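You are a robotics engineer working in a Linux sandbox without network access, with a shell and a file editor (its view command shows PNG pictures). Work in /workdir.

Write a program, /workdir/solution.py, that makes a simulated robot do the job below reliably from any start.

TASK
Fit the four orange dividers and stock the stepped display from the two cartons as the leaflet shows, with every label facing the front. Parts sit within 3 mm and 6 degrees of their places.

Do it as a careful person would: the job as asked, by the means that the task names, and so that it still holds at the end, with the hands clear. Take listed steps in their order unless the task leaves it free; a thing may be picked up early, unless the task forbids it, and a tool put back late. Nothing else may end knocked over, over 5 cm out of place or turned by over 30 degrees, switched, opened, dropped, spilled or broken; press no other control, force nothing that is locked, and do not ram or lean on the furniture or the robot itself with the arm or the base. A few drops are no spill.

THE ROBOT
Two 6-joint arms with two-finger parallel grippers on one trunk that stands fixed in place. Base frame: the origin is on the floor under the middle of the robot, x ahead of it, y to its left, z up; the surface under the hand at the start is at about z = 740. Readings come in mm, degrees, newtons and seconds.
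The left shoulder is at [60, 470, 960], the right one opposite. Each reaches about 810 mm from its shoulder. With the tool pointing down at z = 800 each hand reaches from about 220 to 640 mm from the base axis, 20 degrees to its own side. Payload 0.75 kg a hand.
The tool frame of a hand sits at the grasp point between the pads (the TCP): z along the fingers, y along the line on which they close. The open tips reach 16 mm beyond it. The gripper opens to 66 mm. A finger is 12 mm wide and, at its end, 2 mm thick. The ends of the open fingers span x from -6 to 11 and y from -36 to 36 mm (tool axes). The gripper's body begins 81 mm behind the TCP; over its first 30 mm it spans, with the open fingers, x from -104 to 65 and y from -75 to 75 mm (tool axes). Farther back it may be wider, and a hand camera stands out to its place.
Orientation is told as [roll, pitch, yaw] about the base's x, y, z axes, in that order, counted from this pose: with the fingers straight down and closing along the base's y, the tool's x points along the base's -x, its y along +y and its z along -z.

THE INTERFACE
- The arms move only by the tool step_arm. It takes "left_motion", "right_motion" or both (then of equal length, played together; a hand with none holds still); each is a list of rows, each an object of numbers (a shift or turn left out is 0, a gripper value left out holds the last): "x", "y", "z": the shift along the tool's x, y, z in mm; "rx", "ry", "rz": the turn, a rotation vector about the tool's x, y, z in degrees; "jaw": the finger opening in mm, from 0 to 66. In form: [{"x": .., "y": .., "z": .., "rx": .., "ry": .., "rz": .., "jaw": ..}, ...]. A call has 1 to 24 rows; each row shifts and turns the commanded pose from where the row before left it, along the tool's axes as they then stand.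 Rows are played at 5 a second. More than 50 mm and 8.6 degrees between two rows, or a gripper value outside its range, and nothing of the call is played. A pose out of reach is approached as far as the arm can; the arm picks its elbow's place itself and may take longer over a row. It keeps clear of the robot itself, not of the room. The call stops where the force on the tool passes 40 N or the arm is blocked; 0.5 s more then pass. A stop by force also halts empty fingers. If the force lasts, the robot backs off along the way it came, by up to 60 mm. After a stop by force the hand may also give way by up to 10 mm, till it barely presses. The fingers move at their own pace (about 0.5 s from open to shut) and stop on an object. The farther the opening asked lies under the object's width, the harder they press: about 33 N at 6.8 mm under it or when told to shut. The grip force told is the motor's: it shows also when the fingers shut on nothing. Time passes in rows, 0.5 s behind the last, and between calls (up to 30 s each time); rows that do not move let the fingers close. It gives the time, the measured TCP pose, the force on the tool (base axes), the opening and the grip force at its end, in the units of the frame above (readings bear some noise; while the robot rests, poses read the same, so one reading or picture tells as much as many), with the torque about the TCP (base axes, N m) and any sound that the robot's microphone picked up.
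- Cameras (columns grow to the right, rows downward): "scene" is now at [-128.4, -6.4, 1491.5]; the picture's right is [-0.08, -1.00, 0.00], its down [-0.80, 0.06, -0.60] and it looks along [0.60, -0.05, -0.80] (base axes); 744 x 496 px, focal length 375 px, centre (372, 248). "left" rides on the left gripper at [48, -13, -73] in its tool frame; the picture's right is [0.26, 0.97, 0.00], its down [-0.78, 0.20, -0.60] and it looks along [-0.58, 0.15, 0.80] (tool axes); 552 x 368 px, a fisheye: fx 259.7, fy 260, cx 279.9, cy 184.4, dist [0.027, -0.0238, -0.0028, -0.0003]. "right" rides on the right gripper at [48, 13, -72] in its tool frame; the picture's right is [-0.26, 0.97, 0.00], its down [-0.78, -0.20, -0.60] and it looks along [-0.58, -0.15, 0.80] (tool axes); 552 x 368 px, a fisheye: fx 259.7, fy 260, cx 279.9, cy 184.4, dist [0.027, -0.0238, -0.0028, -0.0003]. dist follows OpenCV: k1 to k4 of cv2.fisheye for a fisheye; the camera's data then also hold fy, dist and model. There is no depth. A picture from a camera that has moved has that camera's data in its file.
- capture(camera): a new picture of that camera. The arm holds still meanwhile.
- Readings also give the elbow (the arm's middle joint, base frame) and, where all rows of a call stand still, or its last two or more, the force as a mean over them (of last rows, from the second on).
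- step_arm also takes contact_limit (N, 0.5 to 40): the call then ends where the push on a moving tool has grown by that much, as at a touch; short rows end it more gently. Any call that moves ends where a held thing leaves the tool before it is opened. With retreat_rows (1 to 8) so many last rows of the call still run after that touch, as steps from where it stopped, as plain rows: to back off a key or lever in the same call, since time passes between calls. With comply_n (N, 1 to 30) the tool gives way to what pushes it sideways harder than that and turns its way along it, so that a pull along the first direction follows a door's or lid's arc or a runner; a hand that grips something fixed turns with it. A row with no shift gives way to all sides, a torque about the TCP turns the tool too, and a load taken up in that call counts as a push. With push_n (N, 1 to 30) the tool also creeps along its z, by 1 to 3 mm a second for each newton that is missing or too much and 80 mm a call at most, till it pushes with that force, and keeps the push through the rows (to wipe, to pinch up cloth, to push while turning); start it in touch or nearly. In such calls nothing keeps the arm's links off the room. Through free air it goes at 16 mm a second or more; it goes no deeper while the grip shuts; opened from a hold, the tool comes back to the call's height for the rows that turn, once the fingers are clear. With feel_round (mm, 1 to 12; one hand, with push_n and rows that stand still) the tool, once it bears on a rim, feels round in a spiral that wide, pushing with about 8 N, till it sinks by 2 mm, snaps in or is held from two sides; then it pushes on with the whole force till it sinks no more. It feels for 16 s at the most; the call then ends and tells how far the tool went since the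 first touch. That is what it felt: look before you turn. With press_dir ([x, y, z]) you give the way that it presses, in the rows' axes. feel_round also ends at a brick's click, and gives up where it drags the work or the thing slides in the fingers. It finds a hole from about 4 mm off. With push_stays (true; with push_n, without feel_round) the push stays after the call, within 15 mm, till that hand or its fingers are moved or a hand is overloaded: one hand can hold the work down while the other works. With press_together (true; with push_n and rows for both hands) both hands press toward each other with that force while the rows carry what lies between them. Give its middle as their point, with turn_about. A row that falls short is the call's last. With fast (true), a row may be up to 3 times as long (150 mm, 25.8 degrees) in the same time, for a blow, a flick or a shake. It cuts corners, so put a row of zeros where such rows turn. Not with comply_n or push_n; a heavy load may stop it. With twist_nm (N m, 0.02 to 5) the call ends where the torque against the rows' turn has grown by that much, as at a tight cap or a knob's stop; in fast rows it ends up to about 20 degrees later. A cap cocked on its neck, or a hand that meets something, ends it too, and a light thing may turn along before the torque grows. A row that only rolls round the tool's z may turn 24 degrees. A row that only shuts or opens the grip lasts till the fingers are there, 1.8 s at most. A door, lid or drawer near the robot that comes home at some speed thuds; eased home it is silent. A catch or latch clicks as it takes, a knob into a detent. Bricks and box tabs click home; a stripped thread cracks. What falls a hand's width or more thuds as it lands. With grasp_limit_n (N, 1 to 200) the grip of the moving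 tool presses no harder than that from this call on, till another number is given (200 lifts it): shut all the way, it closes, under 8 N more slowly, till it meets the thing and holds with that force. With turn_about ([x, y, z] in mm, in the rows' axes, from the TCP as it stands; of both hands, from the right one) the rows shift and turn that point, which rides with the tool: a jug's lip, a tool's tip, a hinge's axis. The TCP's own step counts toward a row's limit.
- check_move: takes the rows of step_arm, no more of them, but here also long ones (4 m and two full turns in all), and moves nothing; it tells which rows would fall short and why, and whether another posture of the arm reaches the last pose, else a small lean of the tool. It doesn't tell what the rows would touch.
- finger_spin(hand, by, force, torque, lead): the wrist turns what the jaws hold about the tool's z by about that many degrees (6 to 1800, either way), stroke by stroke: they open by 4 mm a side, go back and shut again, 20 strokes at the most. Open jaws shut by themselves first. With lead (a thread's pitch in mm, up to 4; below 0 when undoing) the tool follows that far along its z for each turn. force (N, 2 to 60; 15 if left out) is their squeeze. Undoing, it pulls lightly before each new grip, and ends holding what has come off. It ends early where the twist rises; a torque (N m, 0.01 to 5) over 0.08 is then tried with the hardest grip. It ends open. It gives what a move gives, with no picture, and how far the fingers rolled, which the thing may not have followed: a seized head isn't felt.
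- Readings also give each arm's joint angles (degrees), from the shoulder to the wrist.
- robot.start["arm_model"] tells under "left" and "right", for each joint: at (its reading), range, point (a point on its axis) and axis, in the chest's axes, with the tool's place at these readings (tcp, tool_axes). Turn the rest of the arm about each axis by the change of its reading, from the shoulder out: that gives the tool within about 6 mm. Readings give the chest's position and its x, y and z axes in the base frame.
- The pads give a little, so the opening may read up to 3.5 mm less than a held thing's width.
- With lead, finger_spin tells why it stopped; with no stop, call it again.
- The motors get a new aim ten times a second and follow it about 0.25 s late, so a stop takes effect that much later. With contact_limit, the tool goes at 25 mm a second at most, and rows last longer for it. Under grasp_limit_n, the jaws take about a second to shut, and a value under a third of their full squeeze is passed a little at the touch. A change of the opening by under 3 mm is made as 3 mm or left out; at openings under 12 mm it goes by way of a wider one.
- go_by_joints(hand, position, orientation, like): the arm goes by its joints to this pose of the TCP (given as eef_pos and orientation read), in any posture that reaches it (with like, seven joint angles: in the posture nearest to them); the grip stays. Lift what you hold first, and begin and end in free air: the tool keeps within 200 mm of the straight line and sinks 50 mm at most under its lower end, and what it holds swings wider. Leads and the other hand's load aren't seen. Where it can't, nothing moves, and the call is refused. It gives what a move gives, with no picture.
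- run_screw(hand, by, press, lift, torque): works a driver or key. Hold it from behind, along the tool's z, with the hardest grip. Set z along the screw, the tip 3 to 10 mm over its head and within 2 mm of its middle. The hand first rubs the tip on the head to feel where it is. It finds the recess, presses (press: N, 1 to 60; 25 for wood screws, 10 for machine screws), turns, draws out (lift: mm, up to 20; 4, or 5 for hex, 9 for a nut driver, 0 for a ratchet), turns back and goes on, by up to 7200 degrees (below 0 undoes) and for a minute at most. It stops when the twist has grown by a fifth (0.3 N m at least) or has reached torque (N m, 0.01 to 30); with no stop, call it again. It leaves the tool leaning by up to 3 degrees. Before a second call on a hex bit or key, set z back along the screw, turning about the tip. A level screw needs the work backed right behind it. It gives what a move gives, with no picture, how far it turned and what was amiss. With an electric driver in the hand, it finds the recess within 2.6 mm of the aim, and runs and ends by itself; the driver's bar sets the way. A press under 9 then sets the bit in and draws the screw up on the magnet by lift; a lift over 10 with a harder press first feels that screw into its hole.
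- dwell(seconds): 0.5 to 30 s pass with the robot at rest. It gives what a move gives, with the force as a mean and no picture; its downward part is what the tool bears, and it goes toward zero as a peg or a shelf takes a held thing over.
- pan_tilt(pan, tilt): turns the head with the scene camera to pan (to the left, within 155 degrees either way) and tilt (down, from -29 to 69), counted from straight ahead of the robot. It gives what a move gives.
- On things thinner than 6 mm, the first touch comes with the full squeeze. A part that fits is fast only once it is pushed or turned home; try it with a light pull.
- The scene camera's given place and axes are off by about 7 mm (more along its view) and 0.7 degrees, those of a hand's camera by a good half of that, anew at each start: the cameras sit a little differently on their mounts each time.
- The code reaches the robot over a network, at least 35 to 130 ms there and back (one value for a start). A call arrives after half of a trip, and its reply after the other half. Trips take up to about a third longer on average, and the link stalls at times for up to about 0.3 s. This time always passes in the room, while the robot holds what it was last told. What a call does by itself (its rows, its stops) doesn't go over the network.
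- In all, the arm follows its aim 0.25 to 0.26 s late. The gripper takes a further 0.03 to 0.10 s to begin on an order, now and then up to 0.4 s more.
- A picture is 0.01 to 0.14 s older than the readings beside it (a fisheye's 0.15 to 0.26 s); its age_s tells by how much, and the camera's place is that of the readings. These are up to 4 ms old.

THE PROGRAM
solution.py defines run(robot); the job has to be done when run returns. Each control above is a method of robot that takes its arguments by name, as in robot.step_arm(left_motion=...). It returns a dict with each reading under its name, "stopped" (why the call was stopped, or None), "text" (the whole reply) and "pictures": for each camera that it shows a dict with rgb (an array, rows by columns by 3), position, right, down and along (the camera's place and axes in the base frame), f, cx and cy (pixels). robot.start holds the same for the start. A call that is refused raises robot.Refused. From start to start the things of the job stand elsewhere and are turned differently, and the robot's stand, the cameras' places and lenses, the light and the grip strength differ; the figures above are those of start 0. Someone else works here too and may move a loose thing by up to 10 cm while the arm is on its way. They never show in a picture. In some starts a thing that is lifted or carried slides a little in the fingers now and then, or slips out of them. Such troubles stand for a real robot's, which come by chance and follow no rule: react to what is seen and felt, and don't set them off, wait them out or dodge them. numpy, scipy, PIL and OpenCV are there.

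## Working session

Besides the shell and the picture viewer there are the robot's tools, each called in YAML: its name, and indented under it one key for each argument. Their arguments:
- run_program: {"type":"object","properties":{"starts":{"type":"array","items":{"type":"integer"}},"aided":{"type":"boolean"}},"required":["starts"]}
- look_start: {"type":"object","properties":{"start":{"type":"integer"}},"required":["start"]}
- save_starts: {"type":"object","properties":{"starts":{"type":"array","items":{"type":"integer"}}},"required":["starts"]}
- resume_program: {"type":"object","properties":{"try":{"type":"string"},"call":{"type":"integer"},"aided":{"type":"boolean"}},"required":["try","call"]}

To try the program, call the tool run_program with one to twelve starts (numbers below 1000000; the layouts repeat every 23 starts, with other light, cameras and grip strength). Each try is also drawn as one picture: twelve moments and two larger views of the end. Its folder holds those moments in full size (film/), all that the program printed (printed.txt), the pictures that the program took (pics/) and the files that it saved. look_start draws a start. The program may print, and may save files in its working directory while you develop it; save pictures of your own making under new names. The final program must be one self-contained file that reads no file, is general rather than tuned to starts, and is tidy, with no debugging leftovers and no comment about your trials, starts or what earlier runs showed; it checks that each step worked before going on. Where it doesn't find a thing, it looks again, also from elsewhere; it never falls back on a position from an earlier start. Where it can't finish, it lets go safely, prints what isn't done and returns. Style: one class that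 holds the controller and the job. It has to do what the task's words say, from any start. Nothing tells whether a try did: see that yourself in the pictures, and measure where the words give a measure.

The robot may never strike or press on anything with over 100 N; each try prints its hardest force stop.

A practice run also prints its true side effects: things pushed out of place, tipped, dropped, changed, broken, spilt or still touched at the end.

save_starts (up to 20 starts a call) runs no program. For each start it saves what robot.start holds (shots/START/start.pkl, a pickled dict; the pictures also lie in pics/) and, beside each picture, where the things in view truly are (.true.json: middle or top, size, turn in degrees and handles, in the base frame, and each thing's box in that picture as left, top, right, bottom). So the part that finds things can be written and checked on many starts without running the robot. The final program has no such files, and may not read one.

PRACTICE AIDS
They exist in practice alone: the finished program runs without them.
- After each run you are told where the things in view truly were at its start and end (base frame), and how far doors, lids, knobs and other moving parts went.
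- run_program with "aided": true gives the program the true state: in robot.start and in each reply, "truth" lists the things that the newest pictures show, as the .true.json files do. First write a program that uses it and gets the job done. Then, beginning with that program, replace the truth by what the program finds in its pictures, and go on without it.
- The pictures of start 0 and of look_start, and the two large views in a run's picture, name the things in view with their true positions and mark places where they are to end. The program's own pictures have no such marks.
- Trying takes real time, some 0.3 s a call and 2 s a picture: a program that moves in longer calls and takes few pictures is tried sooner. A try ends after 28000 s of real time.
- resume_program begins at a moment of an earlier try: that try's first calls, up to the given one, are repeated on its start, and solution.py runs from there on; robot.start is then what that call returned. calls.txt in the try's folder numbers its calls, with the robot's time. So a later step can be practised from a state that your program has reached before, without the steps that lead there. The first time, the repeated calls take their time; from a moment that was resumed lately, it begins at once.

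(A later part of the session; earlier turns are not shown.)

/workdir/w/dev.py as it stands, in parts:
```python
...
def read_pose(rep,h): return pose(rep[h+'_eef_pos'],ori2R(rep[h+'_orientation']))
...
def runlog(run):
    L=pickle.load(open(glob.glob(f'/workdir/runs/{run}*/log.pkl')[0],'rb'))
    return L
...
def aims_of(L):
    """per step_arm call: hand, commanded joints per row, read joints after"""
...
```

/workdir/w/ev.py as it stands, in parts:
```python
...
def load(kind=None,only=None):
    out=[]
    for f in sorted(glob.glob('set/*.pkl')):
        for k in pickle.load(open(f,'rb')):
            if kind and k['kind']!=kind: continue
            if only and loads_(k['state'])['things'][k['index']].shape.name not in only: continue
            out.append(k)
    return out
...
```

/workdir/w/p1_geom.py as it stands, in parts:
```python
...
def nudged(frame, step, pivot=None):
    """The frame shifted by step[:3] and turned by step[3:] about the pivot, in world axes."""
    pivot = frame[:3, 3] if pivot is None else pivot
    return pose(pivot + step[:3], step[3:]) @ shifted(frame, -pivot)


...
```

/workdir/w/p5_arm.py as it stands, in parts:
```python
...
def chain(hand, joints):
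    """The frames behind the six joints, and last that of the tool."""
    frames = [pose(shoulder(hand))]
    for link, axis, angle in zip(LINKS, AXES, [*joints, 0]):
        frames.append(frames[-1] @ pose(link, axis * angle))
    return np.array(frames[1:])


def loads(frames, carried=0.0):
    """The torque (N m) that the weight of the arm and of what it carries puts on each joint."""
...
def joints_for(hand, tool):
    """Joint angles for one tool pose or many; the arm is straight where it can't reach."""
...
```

resume_program:
  try: "035_start939"
  call: 285

```text
start 939: the program ran to its end; ended at 671 s after 0 calls; force stops 0; side effects: none; picture: runs/037_start939/film.png
truly, at the start (base frame, mm): shelf divider middle [391.0, 61.0, 772.0], turned -88.0 degrees; shelf divider middle [393.0, 11.0, 772.0], turned -88.0 degrees; shelf divider middle [394.0, -39.0, 772.0], turned -88.0 degrees; shelf divider middle [396.0, -89.0, 772.0], turned -88.0 degrees; baby talc bottle middle [725.0, 381.0, 828.0], turned -69.0 degrees; baby talc bottle middle [703.0, 289.0, 828.0], turned -154.0 degrees; body spray can middle [676.0, -371.0, 808.0], turned -49.0 degrees; body spray can middle [647.0, -457.0, 808.0], turned -154.0 degrees; blue gel bottle middle [567.0, -430.0, 812.0], turned -39.0 degrees; mint toothpaste box middle [627.0, 359.0, 761.0], turned -100.0 degrees; mint toothpaste box middle [554.0, 377.0, 761.0], turned -109.0 degrees; cotton swab tub middle [595.0, -344.0, 787.0], turned -174.0 degrees; cotton swab tub middle [486.0, -402.0, 787.0], turned -69.0 degrees; school glue bottle middle [515.0, -317.0, 798.0], turned -164.0 degrees; divider rest middle [393.0, -14.0, 752.0], turned -88.0 degrees; shallow carton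 middle [581.0, -387.0, 757.0], turned -109.0 degrees
truly, at the end (base frame, mm): shelf divider middle [561.0, 32.0, 776.0], turned -90.0 degrees; shelf divider middle [648.0, -127.0, 810.0], turned -90.0 degrees; shelf divider middle [650.0, 32.0, 810.0], turned -90.0 degrees; shelf divider middle [561.0, -127.0, 776.0], turned -90.0 degrees; baby talc bottle middle [650.0, 78.0, 870.0], turned -90.0 degrees; baby talc bottle middle [703.0, 289.0, 828.0], turned -154.0 degrees; body spray can middle [676.0, -371.0, 808.0], turned -49.0 degrees; body spray can middle [650.0, -10.0, 850.0], turned -89.0 degrees; blue gel bottle middle [567.0, -430.0, 812.0], turned -39.0 degrees; mint toothpaste box middle [627.0, 359.0, 761.0], turned -100.0 degrees; mint toothpaste box middle [555.0, 377.0, 761.0], turned -109.0 degrees; cotton swab tub middle [595.0, -344.0, 787.0], turned -174.0 degrees; cotton swab tub middle [486.0, -402.0, 787.0], turned -69.0 degrees; school glue bottle middle [515.0, -317.0, 798.0], turned -164.0 degrees; leaflet middle [884.0, 0.0, 1013.0], turned -90.0 degrees; divider rest middle [395.0, -14.0, 752.0], turned -89.0 degrees
['time: 670.7', 'left_eef_pos: [618.8, 86.9, 1048.1]', 'left_orientation: [6.7, -40.2, -25.9]', 'left_wrist_force: [19.6, -14.8, 8.5]', 'left_mean force: [19.79, -15.06, 7.83]', 'left_wrist_torque: [0.0, 0.14, -0.01]', 'left_grip_width: 66.0', 'left_finger_force: 0.0', 'left_joint angles: [38.8, 57.8, 0.0, 6.5, -15.2, 77.9, 13.4]', 'left_elbow: [282.9, 291.0, 1070.1]', "left joints allow a turn about the tool's z of: [210.0, -140.0]"] None
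```

resume_program:
  try: "035_start939"
  call: 287

```text
start 939: the program ran to its end; ended at 676 s after 0 calls; force stops 0; side effects: none; picture: runs/038_start939/film.png
truly, at the start (base frame, mm): shelf divider middle [391.0, 61.0, 772.0], turned -88.0 degrees; shelf divider middle [393.0, 11.0, 772.0], turned -88.0 degrees; shelf divider middle [394.0, -39.0, 772.0], turned -88.0 degrees; shelf divider middle [396.0, -89.0, 772.0], turned -88.0 degrees; baby talc bottle middle [725.0, 381.0, 828.0], turned -69.0 degrees; baby talc bottle middle [703.0, 289.0, 828.0], turned -154.0 degrees; body spray can middle [676.0, -371.0, 808.0], turned -49.0 degrees; body spray can middle [647.0, -457.0, 808.0], turned -154.0 degrees; blue gel bottle middle [567.0, -430.0, 812.0], turned -39.0 degrees; mint toothpaste box middle [627.0, 359.0, 761.0], turned -100.0 degrees; mint toothpaste box middle [554.0, 377.0, 761.0], turned -109.0 degrees; cotton swab tub middle [595.0, -344.0, 787.0], turned -174.0 degrees; cotton swab tub middle [486.0, -402.0, 787.0], turned -69.0 degrees; school glue bottle middle [515.0, -317.0, 798.0], turned -164.0 degrees; divider rest middle [393.0, -14.0, 752.0], turned -88.0 degrees; shallow carton middle [581.0, -387.0, 757.0], turned -109.0 degrees
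truly, at the end (base frame, mm): shelf divider middle [561.0, 32.0, 776.0], turned -90.0 degrees; shelf divider middle [648.0, -127.0, 810.0], turned -90.0 degrees; shelf divider middle [650.0, 32.0, 810.0], turned -90.0 degrees; shelf divider middle [561.0, -127.0, 776.0], turned -90.0 degrees; baby talc bottle middle [650.0, 78.0, 870.0], turned -90.0 degrees; baby talc bottle middle [703.0, 289.0, 828.0], turned -154.0 degrees; body spray can middle [676.0, -371.0, 808.0], turned -49.0 degrees; body spray can middle [650.0, -10.0, 850.0], turned -89.0 degrees; blue gel bottle middle [567.0, -430.0, 812.0], turned -39.0 degrees; mint toothpaste box middle [627.0, 359.0, 761.0], turned -100.0 degrees; mint toothpaste box middle [555.0, 377.0, 761.0], turned -109.0 degrees; cotton swab tub middle [595.0, -344.0, 787.0], turned -174.0 degrees; cotton swab tub middle [486.0, -402.0, 787.0], turned -69.0 degrees; school glue bottle middle [515.0, -317.0, 798.0], turned -164.0 degrees; leaflet middle [884.0, 0.0, 1013.0], turned -90.0 degrees; divider rest middle [395.0, -14.0, 752.0], turned -89.0 degrees
['time: 676.1', 'left_eef_pos: [633.9, 82.1, 1016.1]', 'left_orientation: [7.4, -41.4, -24.5]', 'left_wrist_force: [22.1, -16.9, 12.5]', 'left_mean force: [22.35, -17.2, 11.81]', 'left_wrist_torque: [0.07, 0.09, 0.03]', 'left_grip_width: 66.0', 'left_finger_force: 0.0', 'left_joint angles: [38.8, 61.2, 0.0, 6.8, -17.4, 73.7, 16.1]', 'left_elbow: [286.9, 287.0, 1052.1]', "left joints allow a turn about the tool's z of: [210.0, -130.0]"] None
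```

```bash
cd /workdir/w && export OMP_NUM_THREADS=1 OPENBLAS_NUM_THREADS=1; cat > t.py <<'E'
from dev import *
st=pickle.load(open(glob.glob('../shots/*/start.pkl')[0],'rb'))
print(st['arm_model']['left'])
# how near to straight have the commands been in the traced runs?
for run in sorted(glob.glob('../runs/03[04]_*')):
    L=runlog(os.path.basename(run)); A=aims_of(L)
    m=min(A,key=lambda a:a.cmd[:,2].min()); 
    print(run[-3:],'least cmd elbow %.1f'%m.cmd[:,2].min(),m.n,m.hand,'least read %.1f'%min(a.q[2] for a in A),'n<18:',sum(a.cmd[:,2].min()<18 for a in A),'n<15:',sum(a.cmd[:,2].min()<15 for a in A))
E
python3 t.py; cat > ../solution.py <<'E'
def run(robot):
    s=robot.start
    print([l for l in s['text'].split('\n') if not l.startswith(('right','chest','head'))], s.get('stopped'))
E
```

```text
{'at': [58.07, 53.73, 0.0, 14.37, 0.06, 112.94, 57.77], 'range': [[-175.0, 175.0], [-104.0, 70.0], [0.0, 0.0], [2.0, 178.0], [-175.0, 175.0], [-105.0, 126.0], [-175.0, 175.0]], 'point': [[60.0, 470.0, -48.1], [60.0, 470.0, 0.0], [60.0, 470.0, 0.0], [206.6, 234.8, 129.4], [304.7, 77.3, 204.0], [353.8, -1.4, 241.3], [352.7, 0.2, 136.6]], 'axis': [[0.0, 0.0, -1.0], [0.8487, 0.5289, 0.0], [0.0, 0.0, 0.0], [0.8487, 0.5289, 0.0], [-0.4908, 0.7874, -0.3729], [0.8489, 0.5286, -0.001], [0.0104, -0.0149, 0.9998]], 'slides': [False, False, False, False, False, False, False], 'tcp': [351.8, 1.6, 41.6], 'tool_axes': [[-0.9999, 0.0048, 0.0097], [0.0049, 0.9999, 0.0149], [-0.0096, 0.0149, -0.9998]]}
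461 least cmd elbow 21.5 278 right least read 16.7 n<18: 0 n<15: 0
462 least cmd elbow 16.9 207 left least read 12.6 n<18: 1 n<15: 0
463 least cmd elbow 18.8 634 left least read 14.5 n<18: 0 n<15: 0
464 least cmd elbow 25.8 572 right least read 23.8 n<18: 0 n<15: 0
468 least cmd elbow 25.9 617 left least read 25.2 n<18: 0 n<15: 0
469 least cmd elbow 20.8 390 left least read 18.7 n<18: 0 n<15: 0
474 least cmd elbow 20.9 340 left least read 16.6 n<18: 0 n<15: 0
475 least cmd elbow 29.1 647 left least read 27.8 n<18: 0 n<15: 0
476 least cmd elbow 27.7 631 right least read 24.7 n<18: 0 n<15: 0
477 least cmd elbow 27.3 285 left least read 27.4 n<18: 0 n<15: 0
479 least cmd elbow 22.3 328 left least read 20.5 n<18: 0 n<15: 0
482 least cmd elbow 31.4 333 left least read 28.3 n<18: 0 n<15: 0
690 least cmd elbow 31.5 603 right least read 28.2 n<18: 0 n<15: 0
692 least cmd elbow 20.9 785 right least read 21.4 n<18: 0 n<15: 0
695 least cmd elbow 26.7 248 right least read 28.2 n<18: 0 n<15: 0
696 least cmd elbow 21.7 561 left least read 16.6 n<18: 0 n<15: 0
697 least cmd elbow 30.3 294 right least read 28.7 n<18: 0 n<15: 0
700 least cmd elbow 26.4 634 left least read 26.9 n<18: 0 n<15: 0
701 least cmd elbow 28.6 526 right least read 26.3 n<18: 0 n<15: 0
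702 least cmd elbow 28.9 127 right least read 28.0 n<18: 0 n<15: 0
703 least cmd elbow 27.6 316 right least read 25.5 n<18: 0 n<15: 0
708 least cmd elbow 31.7 675 left least read 30.6 n<18: 0 n<15: 0
710 least cmd elbow 30.2 701 right least read 24.0 n<18: 0 n<15: 0
711 least cmd elbow 27.7 93 right least read 27.2 n<18: 0 n<15: 0
```

resume_program:
  try: "035_start939"
  call: 282

```text
start 939: the program ran to its end; ended at 664 s after 0 calls; force stops 0; side effects: none; picture: runs/039_start939/film.png
truly, at the start (base frame, mm): shelf divider middle [391.0, 61.0, 772.0], turned -88.0 degrees; shelf divider middle [393.0, 11.0, 772.0], turned -88.0 degrees; shelf divider middle [394.0, -39.0, 772.0], turned -88.0 degrees; shelf divider middle [396.0, -89.0, 772.0], turned -88.0 degrees; baby talc bottle middle [725.0, 381.0, 828.0], turned -69.0 degrees; baby talc bottle middle [703.0, 289.0, 828.0], turned -154.0 degrees; body spray can middle [676.0, -371.0, 808.0], turned -49.0 degrees; body spray can middle [647.0, -457.0, 808.0], turned -154.0 degrees; blue gel bottle middle [567.0, -430.0, 812.0], turned -39.0 degrees; mint toothpaste box middle [627.0, 359.0, 761.0], turned -100.0 degrees; mint toothpaste box middle [554.0, 377.0, 761.0], turned -109.0 degrees; cotton swab tub middle [595.0, -344.0, 787.0], turned -174.0 degrees; cotton swab tub middle [486.0, -402.0, 787.0], turned -69.0 degrees; school glue bottle middle [515.0, -317.0, 798.0], turned -164.0 degrees; divider rest middle [393.0, -14.0, 752.0], turned -88.0 degrees; shallow carton middle [581.0, -387.0, 757.0], turned -109.0 degrees
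truly, at the end (base frame, mm): shelf divider middle [561.0, 32.0, 776.0], turned -90.0 degrees; shelf divider middle [648.0, -127.0, 810.0], turned -90.0 degrees; shelf divider middle [650.0, 32.0, 810.0], turned -90.0 degrees; shelf divider middle [561.0, -127.0, 776.0], turned -90.0 degrees; baby talc bottle middle [650.0, 78.0, 870.0], turned -90.0 degrees; baby talc bottle middle [703.0, 289.0, 828.0], turned -154.0 degrees; body spray can middle [676.0, -371.0, 808.0], turned -49.0 degrees; body spray can middle [650.0, -10.0, 850.0], turned -89.0 degrees; blue gel bottle middle [567.0, -430.0, 812.0], turned -39.0 degrees; mint toothpaste box middle [627.0, 359.0, 761.0], turned -100.0 degrees; mint toothpaste box middle [555.0, 377.0, 761.0], turned -109.0 degrees; cotton swab tub middle [595.0, -344.0, 787.0], turned -174.0 degrees; cotton swab tub middle [486.0, -402.0, 787.0], turned -69.0 degrees; school glue bottle middle [515.0, -317.0, 798.0], turned -164.0 degrees; divider rest middle [395.0, -14.0, 752.0], turned -89.0 degrees; shallow carton middle [637.0, 356.0, 757.0], turned -104.0 degrees
['time: 664.4', 'left_eef_pos: [564.0, 129.4, 958.6]', 'left_orientation: [0.9, -10.2, -41.4]', 'left_wrist_force: [-2.1, 2.2, 0.7]', 'left_mean force: [-2.34, 2.17, -0.07]', 'left_wrist_torque: [-0.14, -0.06, -0.03]', 'left_grip_width: 66.0', 'left_finger_force: 0.0', 'left_joint angles: [33.9, 57.8, 0.0, 15.5, 0.4, 96.5, -7.4]', 'left_elbow: [296.9, 311.0, 1069.1]', "left joints allow a turn about the tool's z of: [160.0, -180.0]"] None
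```

resume_program:
  try: "035_start939"
  call: 289

```text
start 939: the program ran to its end; ended at 683 s after 0 calls; force stops 0; side effects: none; picture: runs/040_start939/film.png
truly, at the start (base frame, mm): shelf divider middle [391.0, 61.0, 772.0], turned -88.0 degrees; shelf divider middle [393.0, 11.0, 772.0], turned -88.0 degrees; shelf divider middle [394.0, -39.0, 772.0], turned -88.0 degrees; shelf divider middle [396.0, -89.0, 772.0], turned -88.0 degrees; baby talc bottle middle [725.0, 381.0, 828.0], turned -69.0 degrees; baby talc bottle middle [703.0, 289.0, 828.0], turned -154.0 degrees; body spray can middle [676.0, -371.0, 808.0], turned -49.0 degrees; body spray can middle [647.0, -457.0, 808.0], turned -154.0 degrees; blue gel bottle middle [567.0, -430.0, 812.0], turned -39.0 degrees; mint toothpaste box middle [627.0, 359.0, 761.0], turned -100.0 degrees; mint toothpaste box middle [554.0, 377.0, 761.0], turned -109.0 degrees; cotton swab tub middle [595.0, -344.0, 787.0], turned -174.0 degrees; cotton swab tub middle [486.0, -402.0, 787.0], turned -69.0 degrees; school glue bottle middle [515.0, -317.0, 798.0], turned -164.0 degrees; divider rest middle [393.0, -14.0, 752.0], turned -88.0 degrees; shallow carton middle [581.0, -387.0, 757.0], turned -109.0 degrees
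truly, at the end (base frame, mm): shelf divider middle [561.0, 32.0, 776.0], turned -90.0 degrees; shelf divider middle [648.0, -127.0, 810.0], turned -90.0 degrees; shelf divider middle [650.0, 32.0, 810.0], turned -90.0 degrees; shelf divider middle [561.0, -127.0, 776.0], turned -90.0 degrees; baby talc bottle middle [650.0, 78.0, 870.0], turned -90.0 degrees; baby talc bottle middle [703.0, 289.0, 828.0], turned -154.0 degrees; body spray can middle [676.0, -371.0, 808.0], turned -49.0 degrees; body spray can middle [650.0, -10.0, 850.0], turned -89.0 degrees; blue gel bottle middle [567.0, -430.0, 812.0], turned -39.0 degrees; mint toothpaste box middle [627.0, 359.0, 761.0], turned -100.0 degrees; mint toothpaste box middle [555.0, 377.0, 761.0], turned -109.0 degrees; cotton swab tub middle [595.0, -344.0, 787.0], turned -174.0 degrees; cotton swab tub middle [486.0, -402.0, 787.0], turned -69.0 degrees; school glue bottle middle [515.0, -317.0, 798.0], turned -164.0 degrees; leaflet middle [884.0, 0.0, 1013.0], turned -90.0 degrees; shallow carton middle [637.0, 356.0, 757.0], turned -104.0 degrees
['time: 682.9', 'left_eef_pos: [663.5, 85.1, 959.1]', 'left_orientation: [7.7, -43.3, -23.0]', 'left_wrist_force: [21.3, -14.9, 4.2]', 'left_mean force: [21.55, -15.16, 3.49]', 'left_wrist_torque: [-0.06, -0.1, -0.03]', 'left_grip_width: 66.0', 'left_finger_force: 0.0', 'left_joint angles: [37.3, 67.1, 0.0, 7.1, -19.0, 66.1, 18.8]', 'left_elbow: [297.9, 289.0, 1022.1]', "left joints allow a turn about the tool's z of: [210.0, -140.0]"] None
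```

```bash
cd /workdir/w && cp bak35/solution.py ../solution.py; export OMP_NUM_THREADS=1 OPENBLAS_NUM_THREADS=1; cat > drift.py <<'E'
from dev import *
from scipy.optimize import least_squares
for run in sys.argv[1:]:
    L=runlog(run); A=aims_of(L); base=L.get('base',0)
    for h in SIDES:
        resets=[n+base for n,(k,a,_) in enumerate(L['log']) if k=='go_by_joints' and a['hand']==h]
        stops=[a.n for a in A if a.hand==h and (a.stopped or 'out of reach' in a.text)]
        for s0 in [0]+resets:
            e=min([n for n in stops+resets if n>s0]+[1e9])
            S=[a for a in A if a.hand==h and s0<a.n<e and len(a.cmd)>3 and np.abs(a.cmd[-1]-a.cmd[-3]).max()<1e-6]
            if len(S)<25: continue
            P=np.array([chain(h,a.cmd[-1])[-1] for a in S]); q=np.array([a.read for a in S]); sg=np.array([sag(loads(chain(h,a.cmd[-1]))) for a in S])
            piv=read_pose(L['log'][0][2],h)[:3,3]
            def res(x): return ((q-sg-joints_for(h,np.array([nudged(p,x,piv) for p in P])))/[.15,1.2,.5,.5,.5,.3]).ravel()
            r=least_squares(res,np.zeros(6),loss='soft_l1')
            low=[i for i,a in enumerate(S) if a.cmd[-1,2]<40]
            print(run[-3:],h,'from',s0,len(S),'offset',r.x.round(2),'rms %.2f -> %.2f'%(res(np.zeros(6)).std(),r.fun.std()),'elbow err near straight %.1f'%np.mean([q[i,2]-S[i].cmd[-1,2] for i in low] or [np.nan]))
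E
python3 drift.py 030_start461 030_start462 030_start469 030_start474 034_start692 034_start695 034_start696 034_start710 034_start700 028_start248
```

```text
461 left from 0 116 offset [ 0.35  0.26  6.17 -0.56 -0.62 -0.04] rms 1.24 -> 0.96 elbow err near straight -0.6
461 right from 0 155 offset [-0.03  1.42  8.1  -0.96 -0.63 -0.05] rms 1.77 -> 1.01 elbow err near straight -1.1
462 left from 0 166 offset [ 0.33  1.08  6.37 -0.83 -0.3   0.01] rms 1.86 -> 1.42 elbow err near straight -0.7
462 right from 0 200 offset [ 0.89 -0.6   7.56  0.78 -0.42 -0.01] rms 1.98 -> 0.93 elbow err near straight -2.0
469 left from 0 59 offset [ 0.34 -0.98  7.54 -0.85 -0.47  0.03] rms 1.35 -> 0.93 elbow err near straight -1.0
469 left from 636 41 offset [-0.68  1.18 -0.97  0.22  0.18  0.07] rms 0.99 -> 0.75 elbow err near straight 2.6
469 right from 0 51 offset [-0.94 -0.75  6.62  0.77 -0.54  0.15] rms 1.19 -> 0.94 elbow err near straight -0.4
469 right from 208 138 offset [-1.83  2.   -1.29  0.05  0.74  0.48] rms 1.57 -> 1.18 elbow err near straight 0.8
474 left from 0 160 offset [ 0.33 -0.14  8.19 -0.93 -0.28  0.05] rms 1.82 -> 1.04 elbow err near straight -1.5
474 right from 0 153 offset [ 0.63 -0.79  7.17 -0.83 -0.48  0.02] rms 1.29 -> 0.82 elbow err near straight 0.1
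692 left from 0 100 offset [-0.78 -0.96 10.94 -1.02 -0.45  0.11] rms 1.37 -> 0.88 elbow err near straight -0.2
692 right from 0 200 offset [-0.62 -1.01  7.19  0.73 -0.65 -0.16] rms 1.40 -> 0.97 elbow err near straight -0.8
692 right from 617 81 offset [ 0.08 -0.53  0.16 -0.13  0.25  0.  ] rms 0.79 -> 0.72 elbow err near straight 0.2
695 left from 0 55 offset [-1.86  1.02  9.75 -1.05 -0.43  0.17] rms 1.35 -> 0.98 elbow err near straight 0.9
695 left from 428 46 offset [-0.88  0.38 -0.51  0.11  0.34 -0.05] rms 0.78 -> 0.71 elbow err near straight 0.3
695 left from 529 36 offset [-1.06  0.8   0.67  0.03  0.18 -0.05] rms 0.89 -> 0.76 elbow err near straight 1.2
695 right from 0 218 offset [ 1.52 -0.11  8.04 -1.08 -0.3   0.16] rms 1.48 -> 0.98 elbow err near straight 0.3
696 left from 0 117 offset [ 1.52  1.21 10.55 -1.06 -0.61  0.06] rms 1.81 -> 0.84 elbow err near straight -1.4
696 right from 0 162 offset [-1.36 -0.03  7.01 -0.82 -0.4  -0.07] rms 1.38 -> 0.88 elbow err near straight 1.0
710 left from 0 133 offset [ 0.39  0.34 10.77 -1.15 -0.44 -0.03] rms 1.42 -> 0.81 elbow err near straight -0.7
710 right from 0 204 offset [ 0.98  1.3   5.98  0.27 -0.6  -0.02] rms 2.37 -> 1.28 elbow err near straight -3.7
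700 left from 0 131 offset [-0.06  0.75  6.53 -0.82 -0.57 -0.01] rms 1.22 -> 0.94 elbow err near straight 0.3
700 right from 0 163 offset [-1.98 -1.47  6.69  0.66 -0.35 -0.03] rms 1.18 -> 1.03 elbow err near straight 0.5
248 left from 0 32 offset [-1.81 -0.25  7.64 -0.89 -0.56 -0.03] rms 1.07 -> 0.88 elbow err near straight 0.7
248 left from 173 75 offset [-0.69  0.49 -0.71  0.03  0.1  -0.02] rms 1.03 -> 0.85 elbow err near straight 1.2
248 left from 462 85 offset [-0.9  -1.31 -2.78  0.17  0.4   0.13] rms 1.11 -> 0.83 elbow err near straight -0.0
248 right from 0 137 offset [-0.97  1.37  6.99  0.9  -0.32  0.3 ] rms 1.72 -> 0.99 elbow err near straight -1.3
248 right from 630 52 offset [-1.32 -1.66 -4.73 -0.28  0.39  0.08] rms 1.52 -> 0.81 elbow err near straight 3.3
```

```bash
cd /workdir/w && export OMP_NUM_THREADS=1 OPENBLAS_NUM_THREADS=1; cat mock.py; grep -l 'does not reach' ../runs/0[23]*/trace.txt ../runs/0[23]*/printed.txt; cat > t.py <<'E'
from dev import *
A=aims_of(runlog('034_start692'))
for a in A[::90]: print(a.hand,a.q,a.read)
L=runlog('034_start692')
for n,(k,a,r) in enumerate(L['log']):
    if k=='go_by_joints': print(a,r['text'][:900], r['time']-L['log'][n-1][2]['time'])
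E
python3 t.py
```

```text
# runs the job's logic on an ideal robot with ideal sight: mock.py "layouts"
from dry import *
import dev, dry
dev.sticker_side=lambda *a:1
class Bot:
    class Refused(Exception): pass
    def __init__(s,start): s.start=start; s.cmd={h:read_pose(start,h) for h in SIDES}; s.jaw={h:66. for h in SIDES}; s.n=0; s.rng=np.random.default_rng(0); s.want=None
    def reply(s):
        out=dict(stopped=None,text='')
        for h in SIDES:
            q=joints_for(h,s.cmd[h]); tq=loads(chain(h,q)); T=chain(h,q+sag(tq)-drag(tq)*s.job.arms[h].way+s.rng.normal(0,.06,6))[-1]
            out.update({h+'_eef_pos':T[:3,3],h+'_orientation':Rotation.from_matrix(T[:3,:3]*[-1,1,-1]).as_euler('xyz',degrees=True),h+'_grip_width':s.jaw[h],h+'_joint angles':[0]*7,h+'_wrist_force':[0,0,0]})
        return out
    def step_arm(s,**k):
        s.n+=1
        for h in SIDES:
            for r in k.get(h+'_motion',[]):
                assert np.all(np.isfinite(list(r.values())))
                s.cmd[h]=s.cmd[h]@pose([r.get(c,0) for c in 'xyz'],[r.get(c,0) for c in('rx','ry','rz')])
                if 'jaw' in r: s.jaw[h]=r['jaw'] or (s.want.width-1.5 if 'grasp_limit_n' in k else 0)
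        return s.reply()
class Ideal(Stocker):
    def trace(s,tag,*a):
        if tag=='leg': l=a[0]; g=l.grasp.tool; s.out.append('%s:%s%d%s'%(l.thing.shape.name[:3],l.hand[0],np.degrees(np.arccos(np.clip(-(l.thing.pose@g)[2,2],-1,1))).round(),'' if l.last else '>'))
    def look(s,hand,thing,span,any_heading=False):  thing.known=True; thing.pose=s.stances(thing)[0]; return Record(label=1,match=1,view=None)
    def watch_load(s,hand): t=s.arms[hand].held; t.pose=s.tool(hand)@t.in_hand; t.portrait=t.shape
    def survey(s,close=True):
        for t in s.all:
            if t not in s.things: s.things.append(t)
    def swinging_room(s,*a): h=super().swinging_room(*a); s.out[-1]+='^%d'%h*(h>LIFT); return h
    def pick(s,hand,thing,grasp): s.robot.want=grasp; return super().pick(hand,thing,grasp)
def ideal(n):
    w=world(n); r=Bot(w.robot.start); s=r.job=Ideal(r); s.display.pose=w.display.pose; s.things=w.things; s.all=list(w.things); s.out=[]; s.list_places(); return s
def play(s,n=''):
    t0=time.time(); s.work()
    for h in SIDES: s.let_go(h)
    print(n,' '.join(s.out),'| open',len(s.open_places()),'calls',s.robot.n,'%.0fs'%(time.time()-t0),flush=True)
if __name__=='__main__':
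    for n in eval(sys.argv[1]): play(ideal(n),n)
../runs/035_start939/printed.txt
left [-25.6 -13.2 107.5   1.3  86.7 -26. ] [ 25.61 -13.32 107.57  -1.35  86.63  25.99]
right [ 63.7  47.2  85.7 -86.7  35.6 118.1] [ 63.67  47.08  85.87 -86.87  35.6  118.33]
left [ 27.   28.6 109.  -91.6  60.2 136.4] [ -27.05   28.56  109.01   91.54   60.2  -136.48]
left [ -3.5  30.7  88.7  70.2  50.  -99.3] [  3.45  30.57  88.83 -70.28  49.97  99.35]
left [ 30.5  61.   37.2  21.1  57.8 -66.1] [-30.47  60.91  37.35 -21.19  57.74  66.15]
right [43.9 17.1 77.3  5.6 94.6  9.7] [43.91 17.04 77.36  5.64 94.6   9.67]
right [ 30.   42.9  62.3 -17.3  60.9  59.5] [ 30.04  42.77  62.4  -17.37  60.85  59.58]
{'hand': 'right', 'position': [319.5, -586.1, 1056.2], 'orientation': [2.8, -2.4, -1.4], 'like': [-26.6, -14.8, 0.0, 106.6, 3.6, 87.3, -25.4]} time: 1364.8
left_eef_pos: [318.7, 580.5, 1046.7]
left_orientation: [-6.5, -1.7, 2.7]
left_wrist_force: [1.1, -0.8, 0.1]
left_wrist_torque: [0.01, 0.01, 0.03]
left_grip_width: 66.1
left_finger_force: 0.1
left_joint angles: [-27.8, -14.0, 0.0, 107.9, 6.5, 87.4, -25.6]
left_elbow: [46.9, 462.9, 1265.0]
right_eef_pos: [318.8, -585.4, 1055.2]
right_orientation: [3.0, -2.1, -1.2]
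right_wrist_force: [-0.2, -0.1, 2.2]
right_wrist_torque: [0.01, 0.13, 0.01]
right_grip_width: 30.1
right_finger_force: 0.1
right_joint angles: [-26.6, -14.8, 0.0, 106.9, 3.6, 87.3, -25.6]
right_elbow: [43.1, -462.2, 1265.0]
chest position: [0.0, -0.1, 959.9]
chest axes: [[1.0, 0.0, 0.0], [0.0, 1.0, 0.0], [0.0, 0.0, 1.0]]
head pan, tilt: [-0.1, 44.0] 0.7999999999999545
```

```bash
cd /workdir/w; ls; cat final.sh mk.sh; wc -l p*.py; cat p7_robot.py
```

```text
a.png
armfit.py
b.png
ba2.pkl
ba4a.pkl
ba4b.pkl
ba4g1.6.pkl
ba4g2.2.pkl
bak17
bak20
bak22
bak24
bak25
bak28
bak29
bak30
bak31
bak33
bak34
bak35
base.py
bs.py
bx.pkl
bx.py
cal.pkl
cala.pkl
calb.pkl
cls.pkl
cn.pkl
cn.py
cn2.py
cn3.py
cn4.py
ct.py
d0.txt
d1.txt
dba.py
dba2.py
dba3.py
dev.py
disp3.py
disp4.py
drift.py
dry.py
e1.py
e10.py
e11.py
e12.py
e2.py
e3.py
e4.py
e5.py
e6.py
e7.py
e8.py
e9.py
ed.py
ev.pkl
ev.py
evh.py
fd.py
fd2.py
fin.py
final.sh
fing.pkl
fing.py
fing2.py
geo.py
kin.py
km.py
l1.png
lay.pkl
lay.py
leaf.py
leaf2.py
lookst.py
lookst2.py
lv096.png
lv101.png
lv105.png
ly.py
lyl.py
lyl2.py
m0.png
m12.png
m16.png
m4.png
m8.png
mask_left.npy
mask_right.npy
mem.py
mk.sh
mkset.py
mo.py
mock.py
mont.py
neg.py
o.txt
o1.txt
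old_p2_models.txt
p.png
p1_geom.py
p2_models.py
p2_sheet.py
p2_tail.py
p3_see.py
p4_fit.py
p4_survey.py
p5_arm.py
p6_plan.py
p7_robot.py
p8_job.py
plot.py
poses005.pkl
prod.pkl
prod.py
rec.py
recal.pkl
recal.py
reg.pkl
reg.py
reg2.pkl
reg2.py
rel.py
relst.py
res.py
resid.py
ro.py
sagfit.py
scenes.pkl
see.py
see2.py
set
sfm.py
slips.py
sub.py
sv.py
sv2.py
sv3.py
sv4.py
svd.py
svt.py
svtruea.pkl
svtrueb.pkl
t.py
t2.py
tex.py
tl.py
tr.py
zoom.py
#!/bin/bash
cd /workdir/w; (cat p[1-8]_*.py | grep -v '# DEV$'; printf '\n\ndef run(robot):\n    Stocker(robot).run()\n') > ../solution.py; python3 -m py_compile ../solution.py && wc -l ../solution.py
#!/bin/bash
# usage: mk.sh tail.py  -> ../solution.py
cd /workdir/w; cat p[1-8]_*.py "$@" > ../solution.py; python3 -m py_compile ../solution.py && wc -l ../solution.py
   201 p1_geom.py
   110 p2_models.py
    38 p2_sheet.py
    18 p2_tail.py
   158 p3_see.py
   276 p4_fit.py
   170 p4_survey.py
   126 p5_arm.py
    81 p6_plan.py
   334 p7_robot.py
   615 p8_job.py
    13 plot.py
    82 prod.py
  2222 total


# ------------------------------------------------------------------ the robot and its job

# What is calibrated: the display's x, y, z and heading, and for each arm its joints' offsets,
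# their give under load and the camera's seat on the hand.
OWN = {'left': slice(4, 19), 'right': slice(19, 34)}
ERROR_SPREAD = np.array([15, 15, 2, 1.5] + [1, 1, 1, 2.5, 2.5, 2.5, 0.1, 0.2, 0.4, 4, 4, 4, 0.4, 0.4, 0.4] * 2)
SIGHTING_NOISE = np.diag(np.square([0.25, 0.25, 0.25, 0.06, 0.06, 0.06]))
# Views for the calibration: ahead of and beside the display's origin, height, azimuth inward, pitch.
CALIBRATION_VIEWS = ((-70, 130, 240, 10, 0), (-30, 40, 165, 0, 0), (20, 170, 180, 50, 0), (0, 0, 150, 40, 25),
                     (-70, 60, 125, -20, 15), (-50, 120, 120, 0, 40), (10, 50, 130, 70, 35), (-40, 20, 115, 0, 55))
# Views for the survey: x, y to the arm's side, height, azimuth outward, pitch.
SURVEY_VIEWS = ((350, 170, 1010, -35, -8), (460, 270, 1010, 40, 0), (520, 480, 1010, -40, 0))


class Stocker:
    """Controls the robot and does the job."""

    def __init__(self, robot):
        self.robot = robot
        self.arms = {hand: Record(bias=np.zeros(6), doubt=1, way=np.zeros(6), held=None, parked=False, lost=False)
                     for hand in SIDES}
        self.errors, self.sightings = np.zeros(len(ERROR_SPREAD)), []
        # Till the display is found, the arms keep clear of the table's middle.
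        self.display = Record(shape=DISPLAY, pose=pose((520, 0, TABLE)))
        self.display_guess = self.display.pose
        self.things, self.places, self.missed = [], [], []
        self.note(robot.start)
        for hand, arm in self.arms.items():
            arm.aim = arm.read
            arm.mount = inverse(arm.read) @ make_view(robot.start['pictures'][hand]).pose

    def call(self, control, **arguments):
        try:
            return getattr(self.robot, control)(**arguments)
        except self.robot.Refused as refusal:
            raise Trouble(f'{control} was refused: {refusal}') from refusal

    # -------------------------------------------------------------- where the hands truly are

    def note(self, reply):
        """Keeps the readings of a reply."""
        for hand, arm in self.arms.items():
            turn = Rotation.from_euler('xyz', reply[hand + '_orientation'], degrees=True).as_matrix()
            arm.read = pose(reply[hand + '_eef_pos'], turn * [-1, 1, -1])
            arm.jaw = reply[hand + '_grip_width']
            arm.posture = {name: list(reply[f'{hand}_{key}']) for name, key in (
                ('position', 'eef_pos'), ('orientation', 'orientation'), ('like', 'joint angles'))}

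    def slack(self, hand, torques, errors):
        """True joint angles less the read ones."""
        own = errors[OWN[hand]]
        return own[:6] + torques * [0, own[6], own[7], own[8], own[8], 0]

    def tool(self, hand, read=None, errors=None):
        """The true pose of the tool, by the calibration."""
        joints = joints_for(hand, self.arms[hand].read if read is None else read)
        torques = loads(chain(hand, joints))
        return chain(hand, joints + self.slack(hand, torques, self.errors if errors is None else errors))[-1]

    def misfit(self, sighting, errors):
        """How far a camera was seen to be from where the calibration puts it."""
        mount = nudged(self.arms[sighting.hand].mount, errors[OWN[sighting.hand]][9:])
        if sighting.read is None:
            return difference(mount, sighting.camera)
        display = nudged(self.display_guess, np.r_[errors[:3], 0, 0, errors[3]])
        return difference(self.tool(sighting.hand, sighting.read, errors) @ mount, display @ sighting.camera)

    def learn(self, hand, read, camera, evidence):
        """Adds a camera pose as seen against the display, or with no reading against the fingers."""
        sighting = Record(hand=hand, read=read, camera=camera,
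                          weight=np.linalg.solve(np.eye(6) + evidence @ SIGHTING_NOISE, evidence))
        self.sightings.append(sighting)
        for each in self.sightings if len(self.sightings) % 8 == 0 else [sighting]:
            now = self.misfit(each, self.errors)
            each.rates = np.zeros((6, len(self.errors)))
            for k in np.r_[:4, OWN[each.hand]]:
                each.rates[:, k] = (now - self.misfit(each, self.errors + 0.01 * np.eye(len(self.errors))[k])) / 0.01
        for _ in range(2):
            matrix, vector = np.diag(1 / ERROR_SPREAD ** 2), -self.errors / ERROR_SPREAD ** 2
            for each in self.sightings:
                off = self.misfit(each, self.errors)
                trust = 1 / (1 + off @ each.weight @ off / 30) if hasattr(each, 'settled') else 1
                matrix += trust * each.rates.T @ each.weight @ each.rates
                vector += trust * each.rates.T @ each.weight @ off
            self.errors = self.errors + np.linalg.solve(matrix, vector)
            sighting.settled = True
        self.display.pose = nudged(self.display_guess, np.r_[self.errors[:3], 0, 0, self.errors[3]])

    # -------------------------------------------------------------- pictures

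    def fingers(self, hand, tool):
        half = self.arms[hand].jaw / 2
        return [Record(shape=form, pose=tool @ pose(Y * side * half)) for side, form in FINGERS.items()]

    def snap(self, hand):
        """A picture by the hand's camera, posed by the calibration."""
        view, arm = make_view(self.call('capture', camera=hand)['pictures'][hand]), self.arms[hand]
        view.read, view.tool = arm.read, self.tool(hand)
        view.pose = view.guess = view.tool @ nudged(arm.mount, self.errors[OWN[hand]][9:])
        view.blockers = self.fingers(hand, view.tool)
        return view

    def register(self, view, scenery):
        """Corrects a picture's pose by the display in it; a large correction has to match clearly better."""
        trials = []
        for shift, turn, wide, bonus in ((1.5, 0.3, (), 0.06), (2, 0.5, (12, 12), 0)):
            view.pose, view.firm = view.guess, firmness(*[shift] * 3, *[turn] * 3)
            fit([view], [self.display], [], scenery, wide + (8, 8, 6, 4, 3, 2, 2))
            trials.append((self.display.match + bonus, view.pose))
        view.pose = max(trials, key=lambda trial: trial[0])[1]

    def sight_fingers(self, hand):
        """Learns the camera's seat on the hand from the fingers in its picture."""
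        view = self.snap(hand)
        view.pose = view.guess = inverse(view.tool) @ view.pose
        view.firm, view.blockers = firmness(5, 5, 5, 0.4, 0.4, 0.4), []
        fingers = self.fingers(hand, np.eye(4))
        shifts = spread(*[np.arange(-12, 12.1, 1.5)] * 3)
        scores = sum(edge_scores(view, one, [other], np.array([shifted(one.pose, -shift) for shift in shifts]), 4)
                     for one, other in (fingers, fingers[::-1]))
        view.pose = shifted(view.pose, shifts[scores.argmax()])
        fit([view], fingers, [], fingers, (8, 8, 8, 5, 5, 5, 3, 3, 3, 2, 2))
        if min(finger.match for finger in fingers) > 0.3:
            self.learn(hand, None, view.pose, view.evidence / 2)

    def sight_display(self, hand):
        """Learns the camera's true pose from the display in its picture; tells whether that was made out."""
        view = self.snap(hand)
        scenery, outcomes = self.obstacles(), []
        known = sum(s.hand == hand and s.read is not None for s in self.sightings)
        starts = [view.pose]
        if known < 3:
            eye, span = view.pose[:3, 3], np.linspace(-1, 1, 15) * (3 if known else 7)
            options = np.array([nudged(self.display.pose, np.r_[0, 0, 0, a, b, c], eye)
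                                for a in span for b in span for c in span[::2]])
            starts += [self.display.pose @ inverse(option) @ view.pose for option in likely_displays(view, options)]
        for view.guess in starts:
            view.pose, view.firm = view.guess, firmness(8, 8, 8, 2, 2, 2)
            fit([view], [self.display], [], scenery, (9, 9, 6, 6, 3, 3, 2, 2))
            outcomes.append((self.display.match, view.pose, view.evidence))
        match, camera, evidence = max(outcomes, key=lambda outcome: outcome[0])
        if match > 0.45:
            self.learn(hand, view.read, inverse(self.display.pose) @ camera, evidence)
        return match > 0.45

    # -------------------------------------------------------------- moving

    def send(self, hand, aims, jaw=None, rest=0, **options):
        """Plays poses as the motors count them, then rests for some rows."""
        arm, rows = self.arms[hand], []
        for aim in aims:
            step = difference(arm.aim, aim)
            count = int(max(norm(step[:3]) / 49, norm(step[3:]) / 8.4)) + 1
            for _ in range(count):
                local = step.reshape(2, 3) @ arm.aim[:3, :3] / count
                rows.append(dict(zip(('x', 'y', 'z', 'rx', 'ry', 'rz'), local.ravel().tolist())))
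                arm.aim = nudged(arm.aim, step / count)
        rows += [{'x': 0.0} for _ in range(rest if rows or rest else 1)]
        if jaw is not None:
            rows[0]['jaw'] = float(np.clip(jaw, 0, OPEN))
        for first in range(0, len(rows), 24):
            reply = self.call('step_arm', **{hand + '_motion': rows[first:first + 24]}, **options)
            self.note(reply)
            if reply['stopped'] or 'out of reach' in reply['text']:
                arm.aim, arm.lost = arm.read, True
                self.trace('stop', reply['stopped'])  # DEV
                raise Trouble(f"the {hand} arm {(reply['stopped'] or 'does not reach so far').split(';')[0]}")

    def follow(self, hand, path, jaw=None, rest=2, free=True):
        """Takes the arm through true joint angles, leading each joint by what holds it back.

        What is left of the error after a move in free air goes into the lead of the next.
        """
        arm, aims, start = self.arms[hand], [], self.joints(hand)
        for before, joints in zip([start, *path], path):
            torques = loads(chain(hand, joints), arm.held.shape.weight if arm.held else 0)
            was, arm.way = arm.way, np.clip(arm.way + (joints - before) / 0.25, -1, 1)
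            lead = drag(torques) * arm.way - sag(torques) - self.slack(hand, torques, self.errors) + arm.bias
            for aim in [before] * int(abs(arm.way[1] - was[1]) > 1.2) + [joints]:
                aims.append(chain(hand, np.clip(aim + lead, *COMMAND_RANGE))[-1])
        self.send(hand, aims, jaw, rest)
        arm.doubt = min(arm.doubt + 0.2 + np.abs(path[-1] - start).max() / 20, 2)
        if rest and free:
            gain = arm.doubt / (arm.doubt + 1)
            arm.bias = np.clip(arm.bias + gain * (path[-1] - self.joints(hand)), -3.5, 3.5)
            arm.doubt *= 1 - gain

    def glide(self, hand, *goals, stride=9, jaw=None, rest=2, free=True):
        """Takes the tool along straight lines."""
        poses = [self.tool(hand)]
        for goal in goals:
            start, step = poses[-1], difference(poses[-1], goal)
            count = int(max(norm(step[:3]), 3 * norm(step[3:])) / stride) + 1
            poses += [between(start, goal, share) for share in np.arange(1, count + 1) / count]
        self.follow(hand, joints_for(hand, np.array(poses[1:])), jaw, rest, free)

    def strain(self, hand, tools, carried=0.0):
        return strain(joints_for(hand, tools) - self.errors[OWN[hand]][:6], carried)

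    def joints(self, hand):
        return joints_for(hand, self.tool(hand))

    def obstacles(self, *but):
        shelf = Record(shape=FURNITURE, pose=self.display.pose)
        return [shelf, BASE, self.display] + [thing for thing in self.things if thing not in but]

    def clearance(self, hand, joints, jaw, obstacles, load=None):
        """The least gap between the room and the arm with the thing that it carries."""
        frames = chain(hand, joints)
        points = arm_points(frames, jaw)
        if load is not None:
            points = np.vstack([points, carry(frames[-1] @ load.in_hand, load.shape.edge[::4])])
        return gaps(points, obstacles).min()

    def swing(self, hand, start, goal, gap_at, least):
        """Joint angles from start to goal in steps that are the shorter the closer things are, and the risk."""
        shift = norm(chain(hand, goal)[-1][:3, 3] - chain(hand, start)[-1][:3, 3])
        length = max(shift, 4 * np.abs(goal - start).max(), 8 * np.abs(goal - start)[:2].max(), 1)
        path, share, risk = [], 0, 0
        while share < 1:
            gap = gap_at(start + share * (goal - start))
            stride = min(np.clip(0.8 * gap, 7, 32), 12 + share * length, 5 + 0.5 * (1 - share) * length)
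            risk += stride * (40 * np.exp(-max(gap, -3) / 6) if gap > least else 1000)
            share = min(1, share + stride / length)
            path.append(start + share * (goal - start))
        return path, length + risk

    def travel(self, hand, goal, jaw=None, rest=2):
        """Takes the tool, and what it holds, to a pose by the clearest way."""
        arm, here = self.arms[hand], self.tool(hand)
        gap_at = partial(self.clearance, hand, jaw=max(jaw or 0, arm.jaw), obstacles=self.obstacles(arm.held),
                         load=arm.held)
        steps = [Z * rise - X * back for rise in (0, 45, 95, 150, 230) for back in (0, 90) if rise or back]
        nodes = [here, goal]
        for end in (here, goal):
            dodges = [(-25, 0, 25), (0, 25, 25), (0, -25, 25)] if gap_at(joints_for(hand, end)) < 8 else []
            nodes += [pulled_in(hand, shifted(end, step)) for step in steps + dodges]
        joints = joints_for(hand, np.array(nodes))
        least = min(3, gap_at(joints[0]), gap_at(joints[1])) - 2
        costs = 60 + norm(np.array(nodes)[:, None, :3, 3] - np.array(nodes)[:, :3, 3])
        costs[:, 2:][:, ~np.isfinite(self.strain(hand, np.array(nodes[2:])))] = np.inf
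        paths = {}
        while (way := cheapest_way(costs)) and (fresh := [edge for edge in zip(way, way[1:]) if edge not in paths]):
            for a, b in fresh:
                paths[a, b], cost = self.swing(hand, joints[a], joints[b], gap_at, least)
                costs[a, b] = 60 + cost
        if not way or costs[way[:-1], way[1:]].sum() > 8000:
            raise Trouble(f'the {hand} hand has no clear way')
        arm.parked = False
        for edge in zip(way, way[1:]):
            self.follow(hand, paths[edge], jaw, rest if edge[1] == 1 else 0)

    def park(self, hand):
        """Takes the arm out of the way; there, after a stop, it is given a known aim again."""
        arm = self.arms[hand]
        if not arm.parked:
            self.travel(hand, tool_pose((320, 590 * SIDES[hand], 1050), 0, 0), rest=0)
            arm.parked = True
        if arm.lost:
            arm.aim, arm.lost, arm.bias = arm.read, False, np.zeros(6)
            self.note(self.call('go_by_joints', hand=hand, **arm.posture))

    def visit(self, hand, goal, jaw=None):
        """Travels with the other arm out of the way, and comes to rest for a picture."""
        self.park('left' if hand == 'right' else 'right')
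        self.travel(hand, goal, jaw, rest=3)

    # -------------------------------------------------------------- getting to know the place

    def overview(self):
        """A picture by the head's camera with both arms out of its way."""
        for hand in SIDES:
            self.park(hand)
        return make_view(self.call('capture', camera='scene')['pictures']['scene'])

    def find_display(self):
        """Looks about with the head till the display is made out."""
        options = np.array([pose((x, y, TABLE), Z * turn) for x in range(420, 660, 3)
                            for y in range(-200, 201, 6) for turn in (-6, -3, 0, 3, 6)])
        for pan, tilt in ((0, 44), (0, 52), (12, 44), (-12, 44)):
            self.call('pan_tilt', pan=pan, tilt=tilt)
            view = self.overview()
            trials = []
            for option in likely_displays(view, options):
                display = Record(shape=DISPLAY, pose=option, guess=option, firm=firmness(30, 30, 0.01, 0.01, 0.01, 4))
                view.pose, view.firm = view.guess, firmness(8, 8, 12, 1, 1, 1)
                fit([view], [display], [display], [display], (5, 5, 5, 3, 3, 2, 2))
                trials.append((display, view.pose))
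            display, camera = max(trials, key=lambda trial: trial[0].match)
            if display.match > 0.5:
                self.display, self.display_guess, self.head = display, display.pose, inverse(display.pose) @ camera
                return
        raise Trouble('the display is not in sight')

    def survey(self, close=True):
        """Finds everything that is not yet in its place, by the head's camera and, if close, by those of the hands."""
        view = self.overview()
        view.pose = view.guess = self.display.pose @ self.head
        view.firm, views = firmness(4, 4, 4, 0.4, 0.4, 0.4), [view]
        before, wanted = [thing for thing in self.things if not thing.home], list(STOCK)
        self.things = [thing for thing in self.things if thing.home]
        fit(views, [self.display], [], self.obstacles(), (5, 5, 3, 3, 2, 2))
        for hand, side in SIDES.items() if close else ():
            for x, y, z, azimuth, pitch in SURVEY_VIEWS:
                self.visit(hand, pulled_in(hand, tool_pose((x, y * side, z), azimuth * side, pitch)), OPEN)
                views.append(self.snap(hand))
        for thing in self.things:
            wanted.remove(thing.shape)
        expected = []
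        for form in wanted:
            expected.append(next((thing for thing in before if thing.shape is form and thing not in expected), None))
        self.things += find_things(views, wanted, self.obstacles(), expected, self.missed)
        for place in self.places:
            place.thing = place.thing if place.thing in self.things else None

    def calibrate(self, hand):
        """Learns an arm's errors from views of its own fingers and of the display; views that fail are taken again."""
        side, views = SIDES[hand], list(CALIBRATION_VIEWS)
        self.travel(hand, tool_pose((340, 200 * side, 1020), -20 * side, -10))
        for jaw in (OPEN, 40, 14):
            self.send(hand, [], jaw, rest=2)
            self.sight_fingers(hand)
        for ahead, beside, height, azimuth, pitch in CALIBRATION_VIEWS * 2:
            if (ahead, beside, height, azimuth, pitch) in views:
                spot = self.display.pose @ tool_pose((ahead, beside * side, height), -azimuth * side, pitch)
                with suppress(Trouble):
                    self.travel(hand, pulled_in(hand, spot), jaw=OPEN, rest=3)
                    if self.sight_display(hand):
                        views.remove((ahead, beside, height, azimuth, pitch))
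        self.park(hand)
        if len(views) > len(CALIBRATION_VIEWS) / 2:
            raise Trouble(f'the {hand} camera does not make out the display')
```

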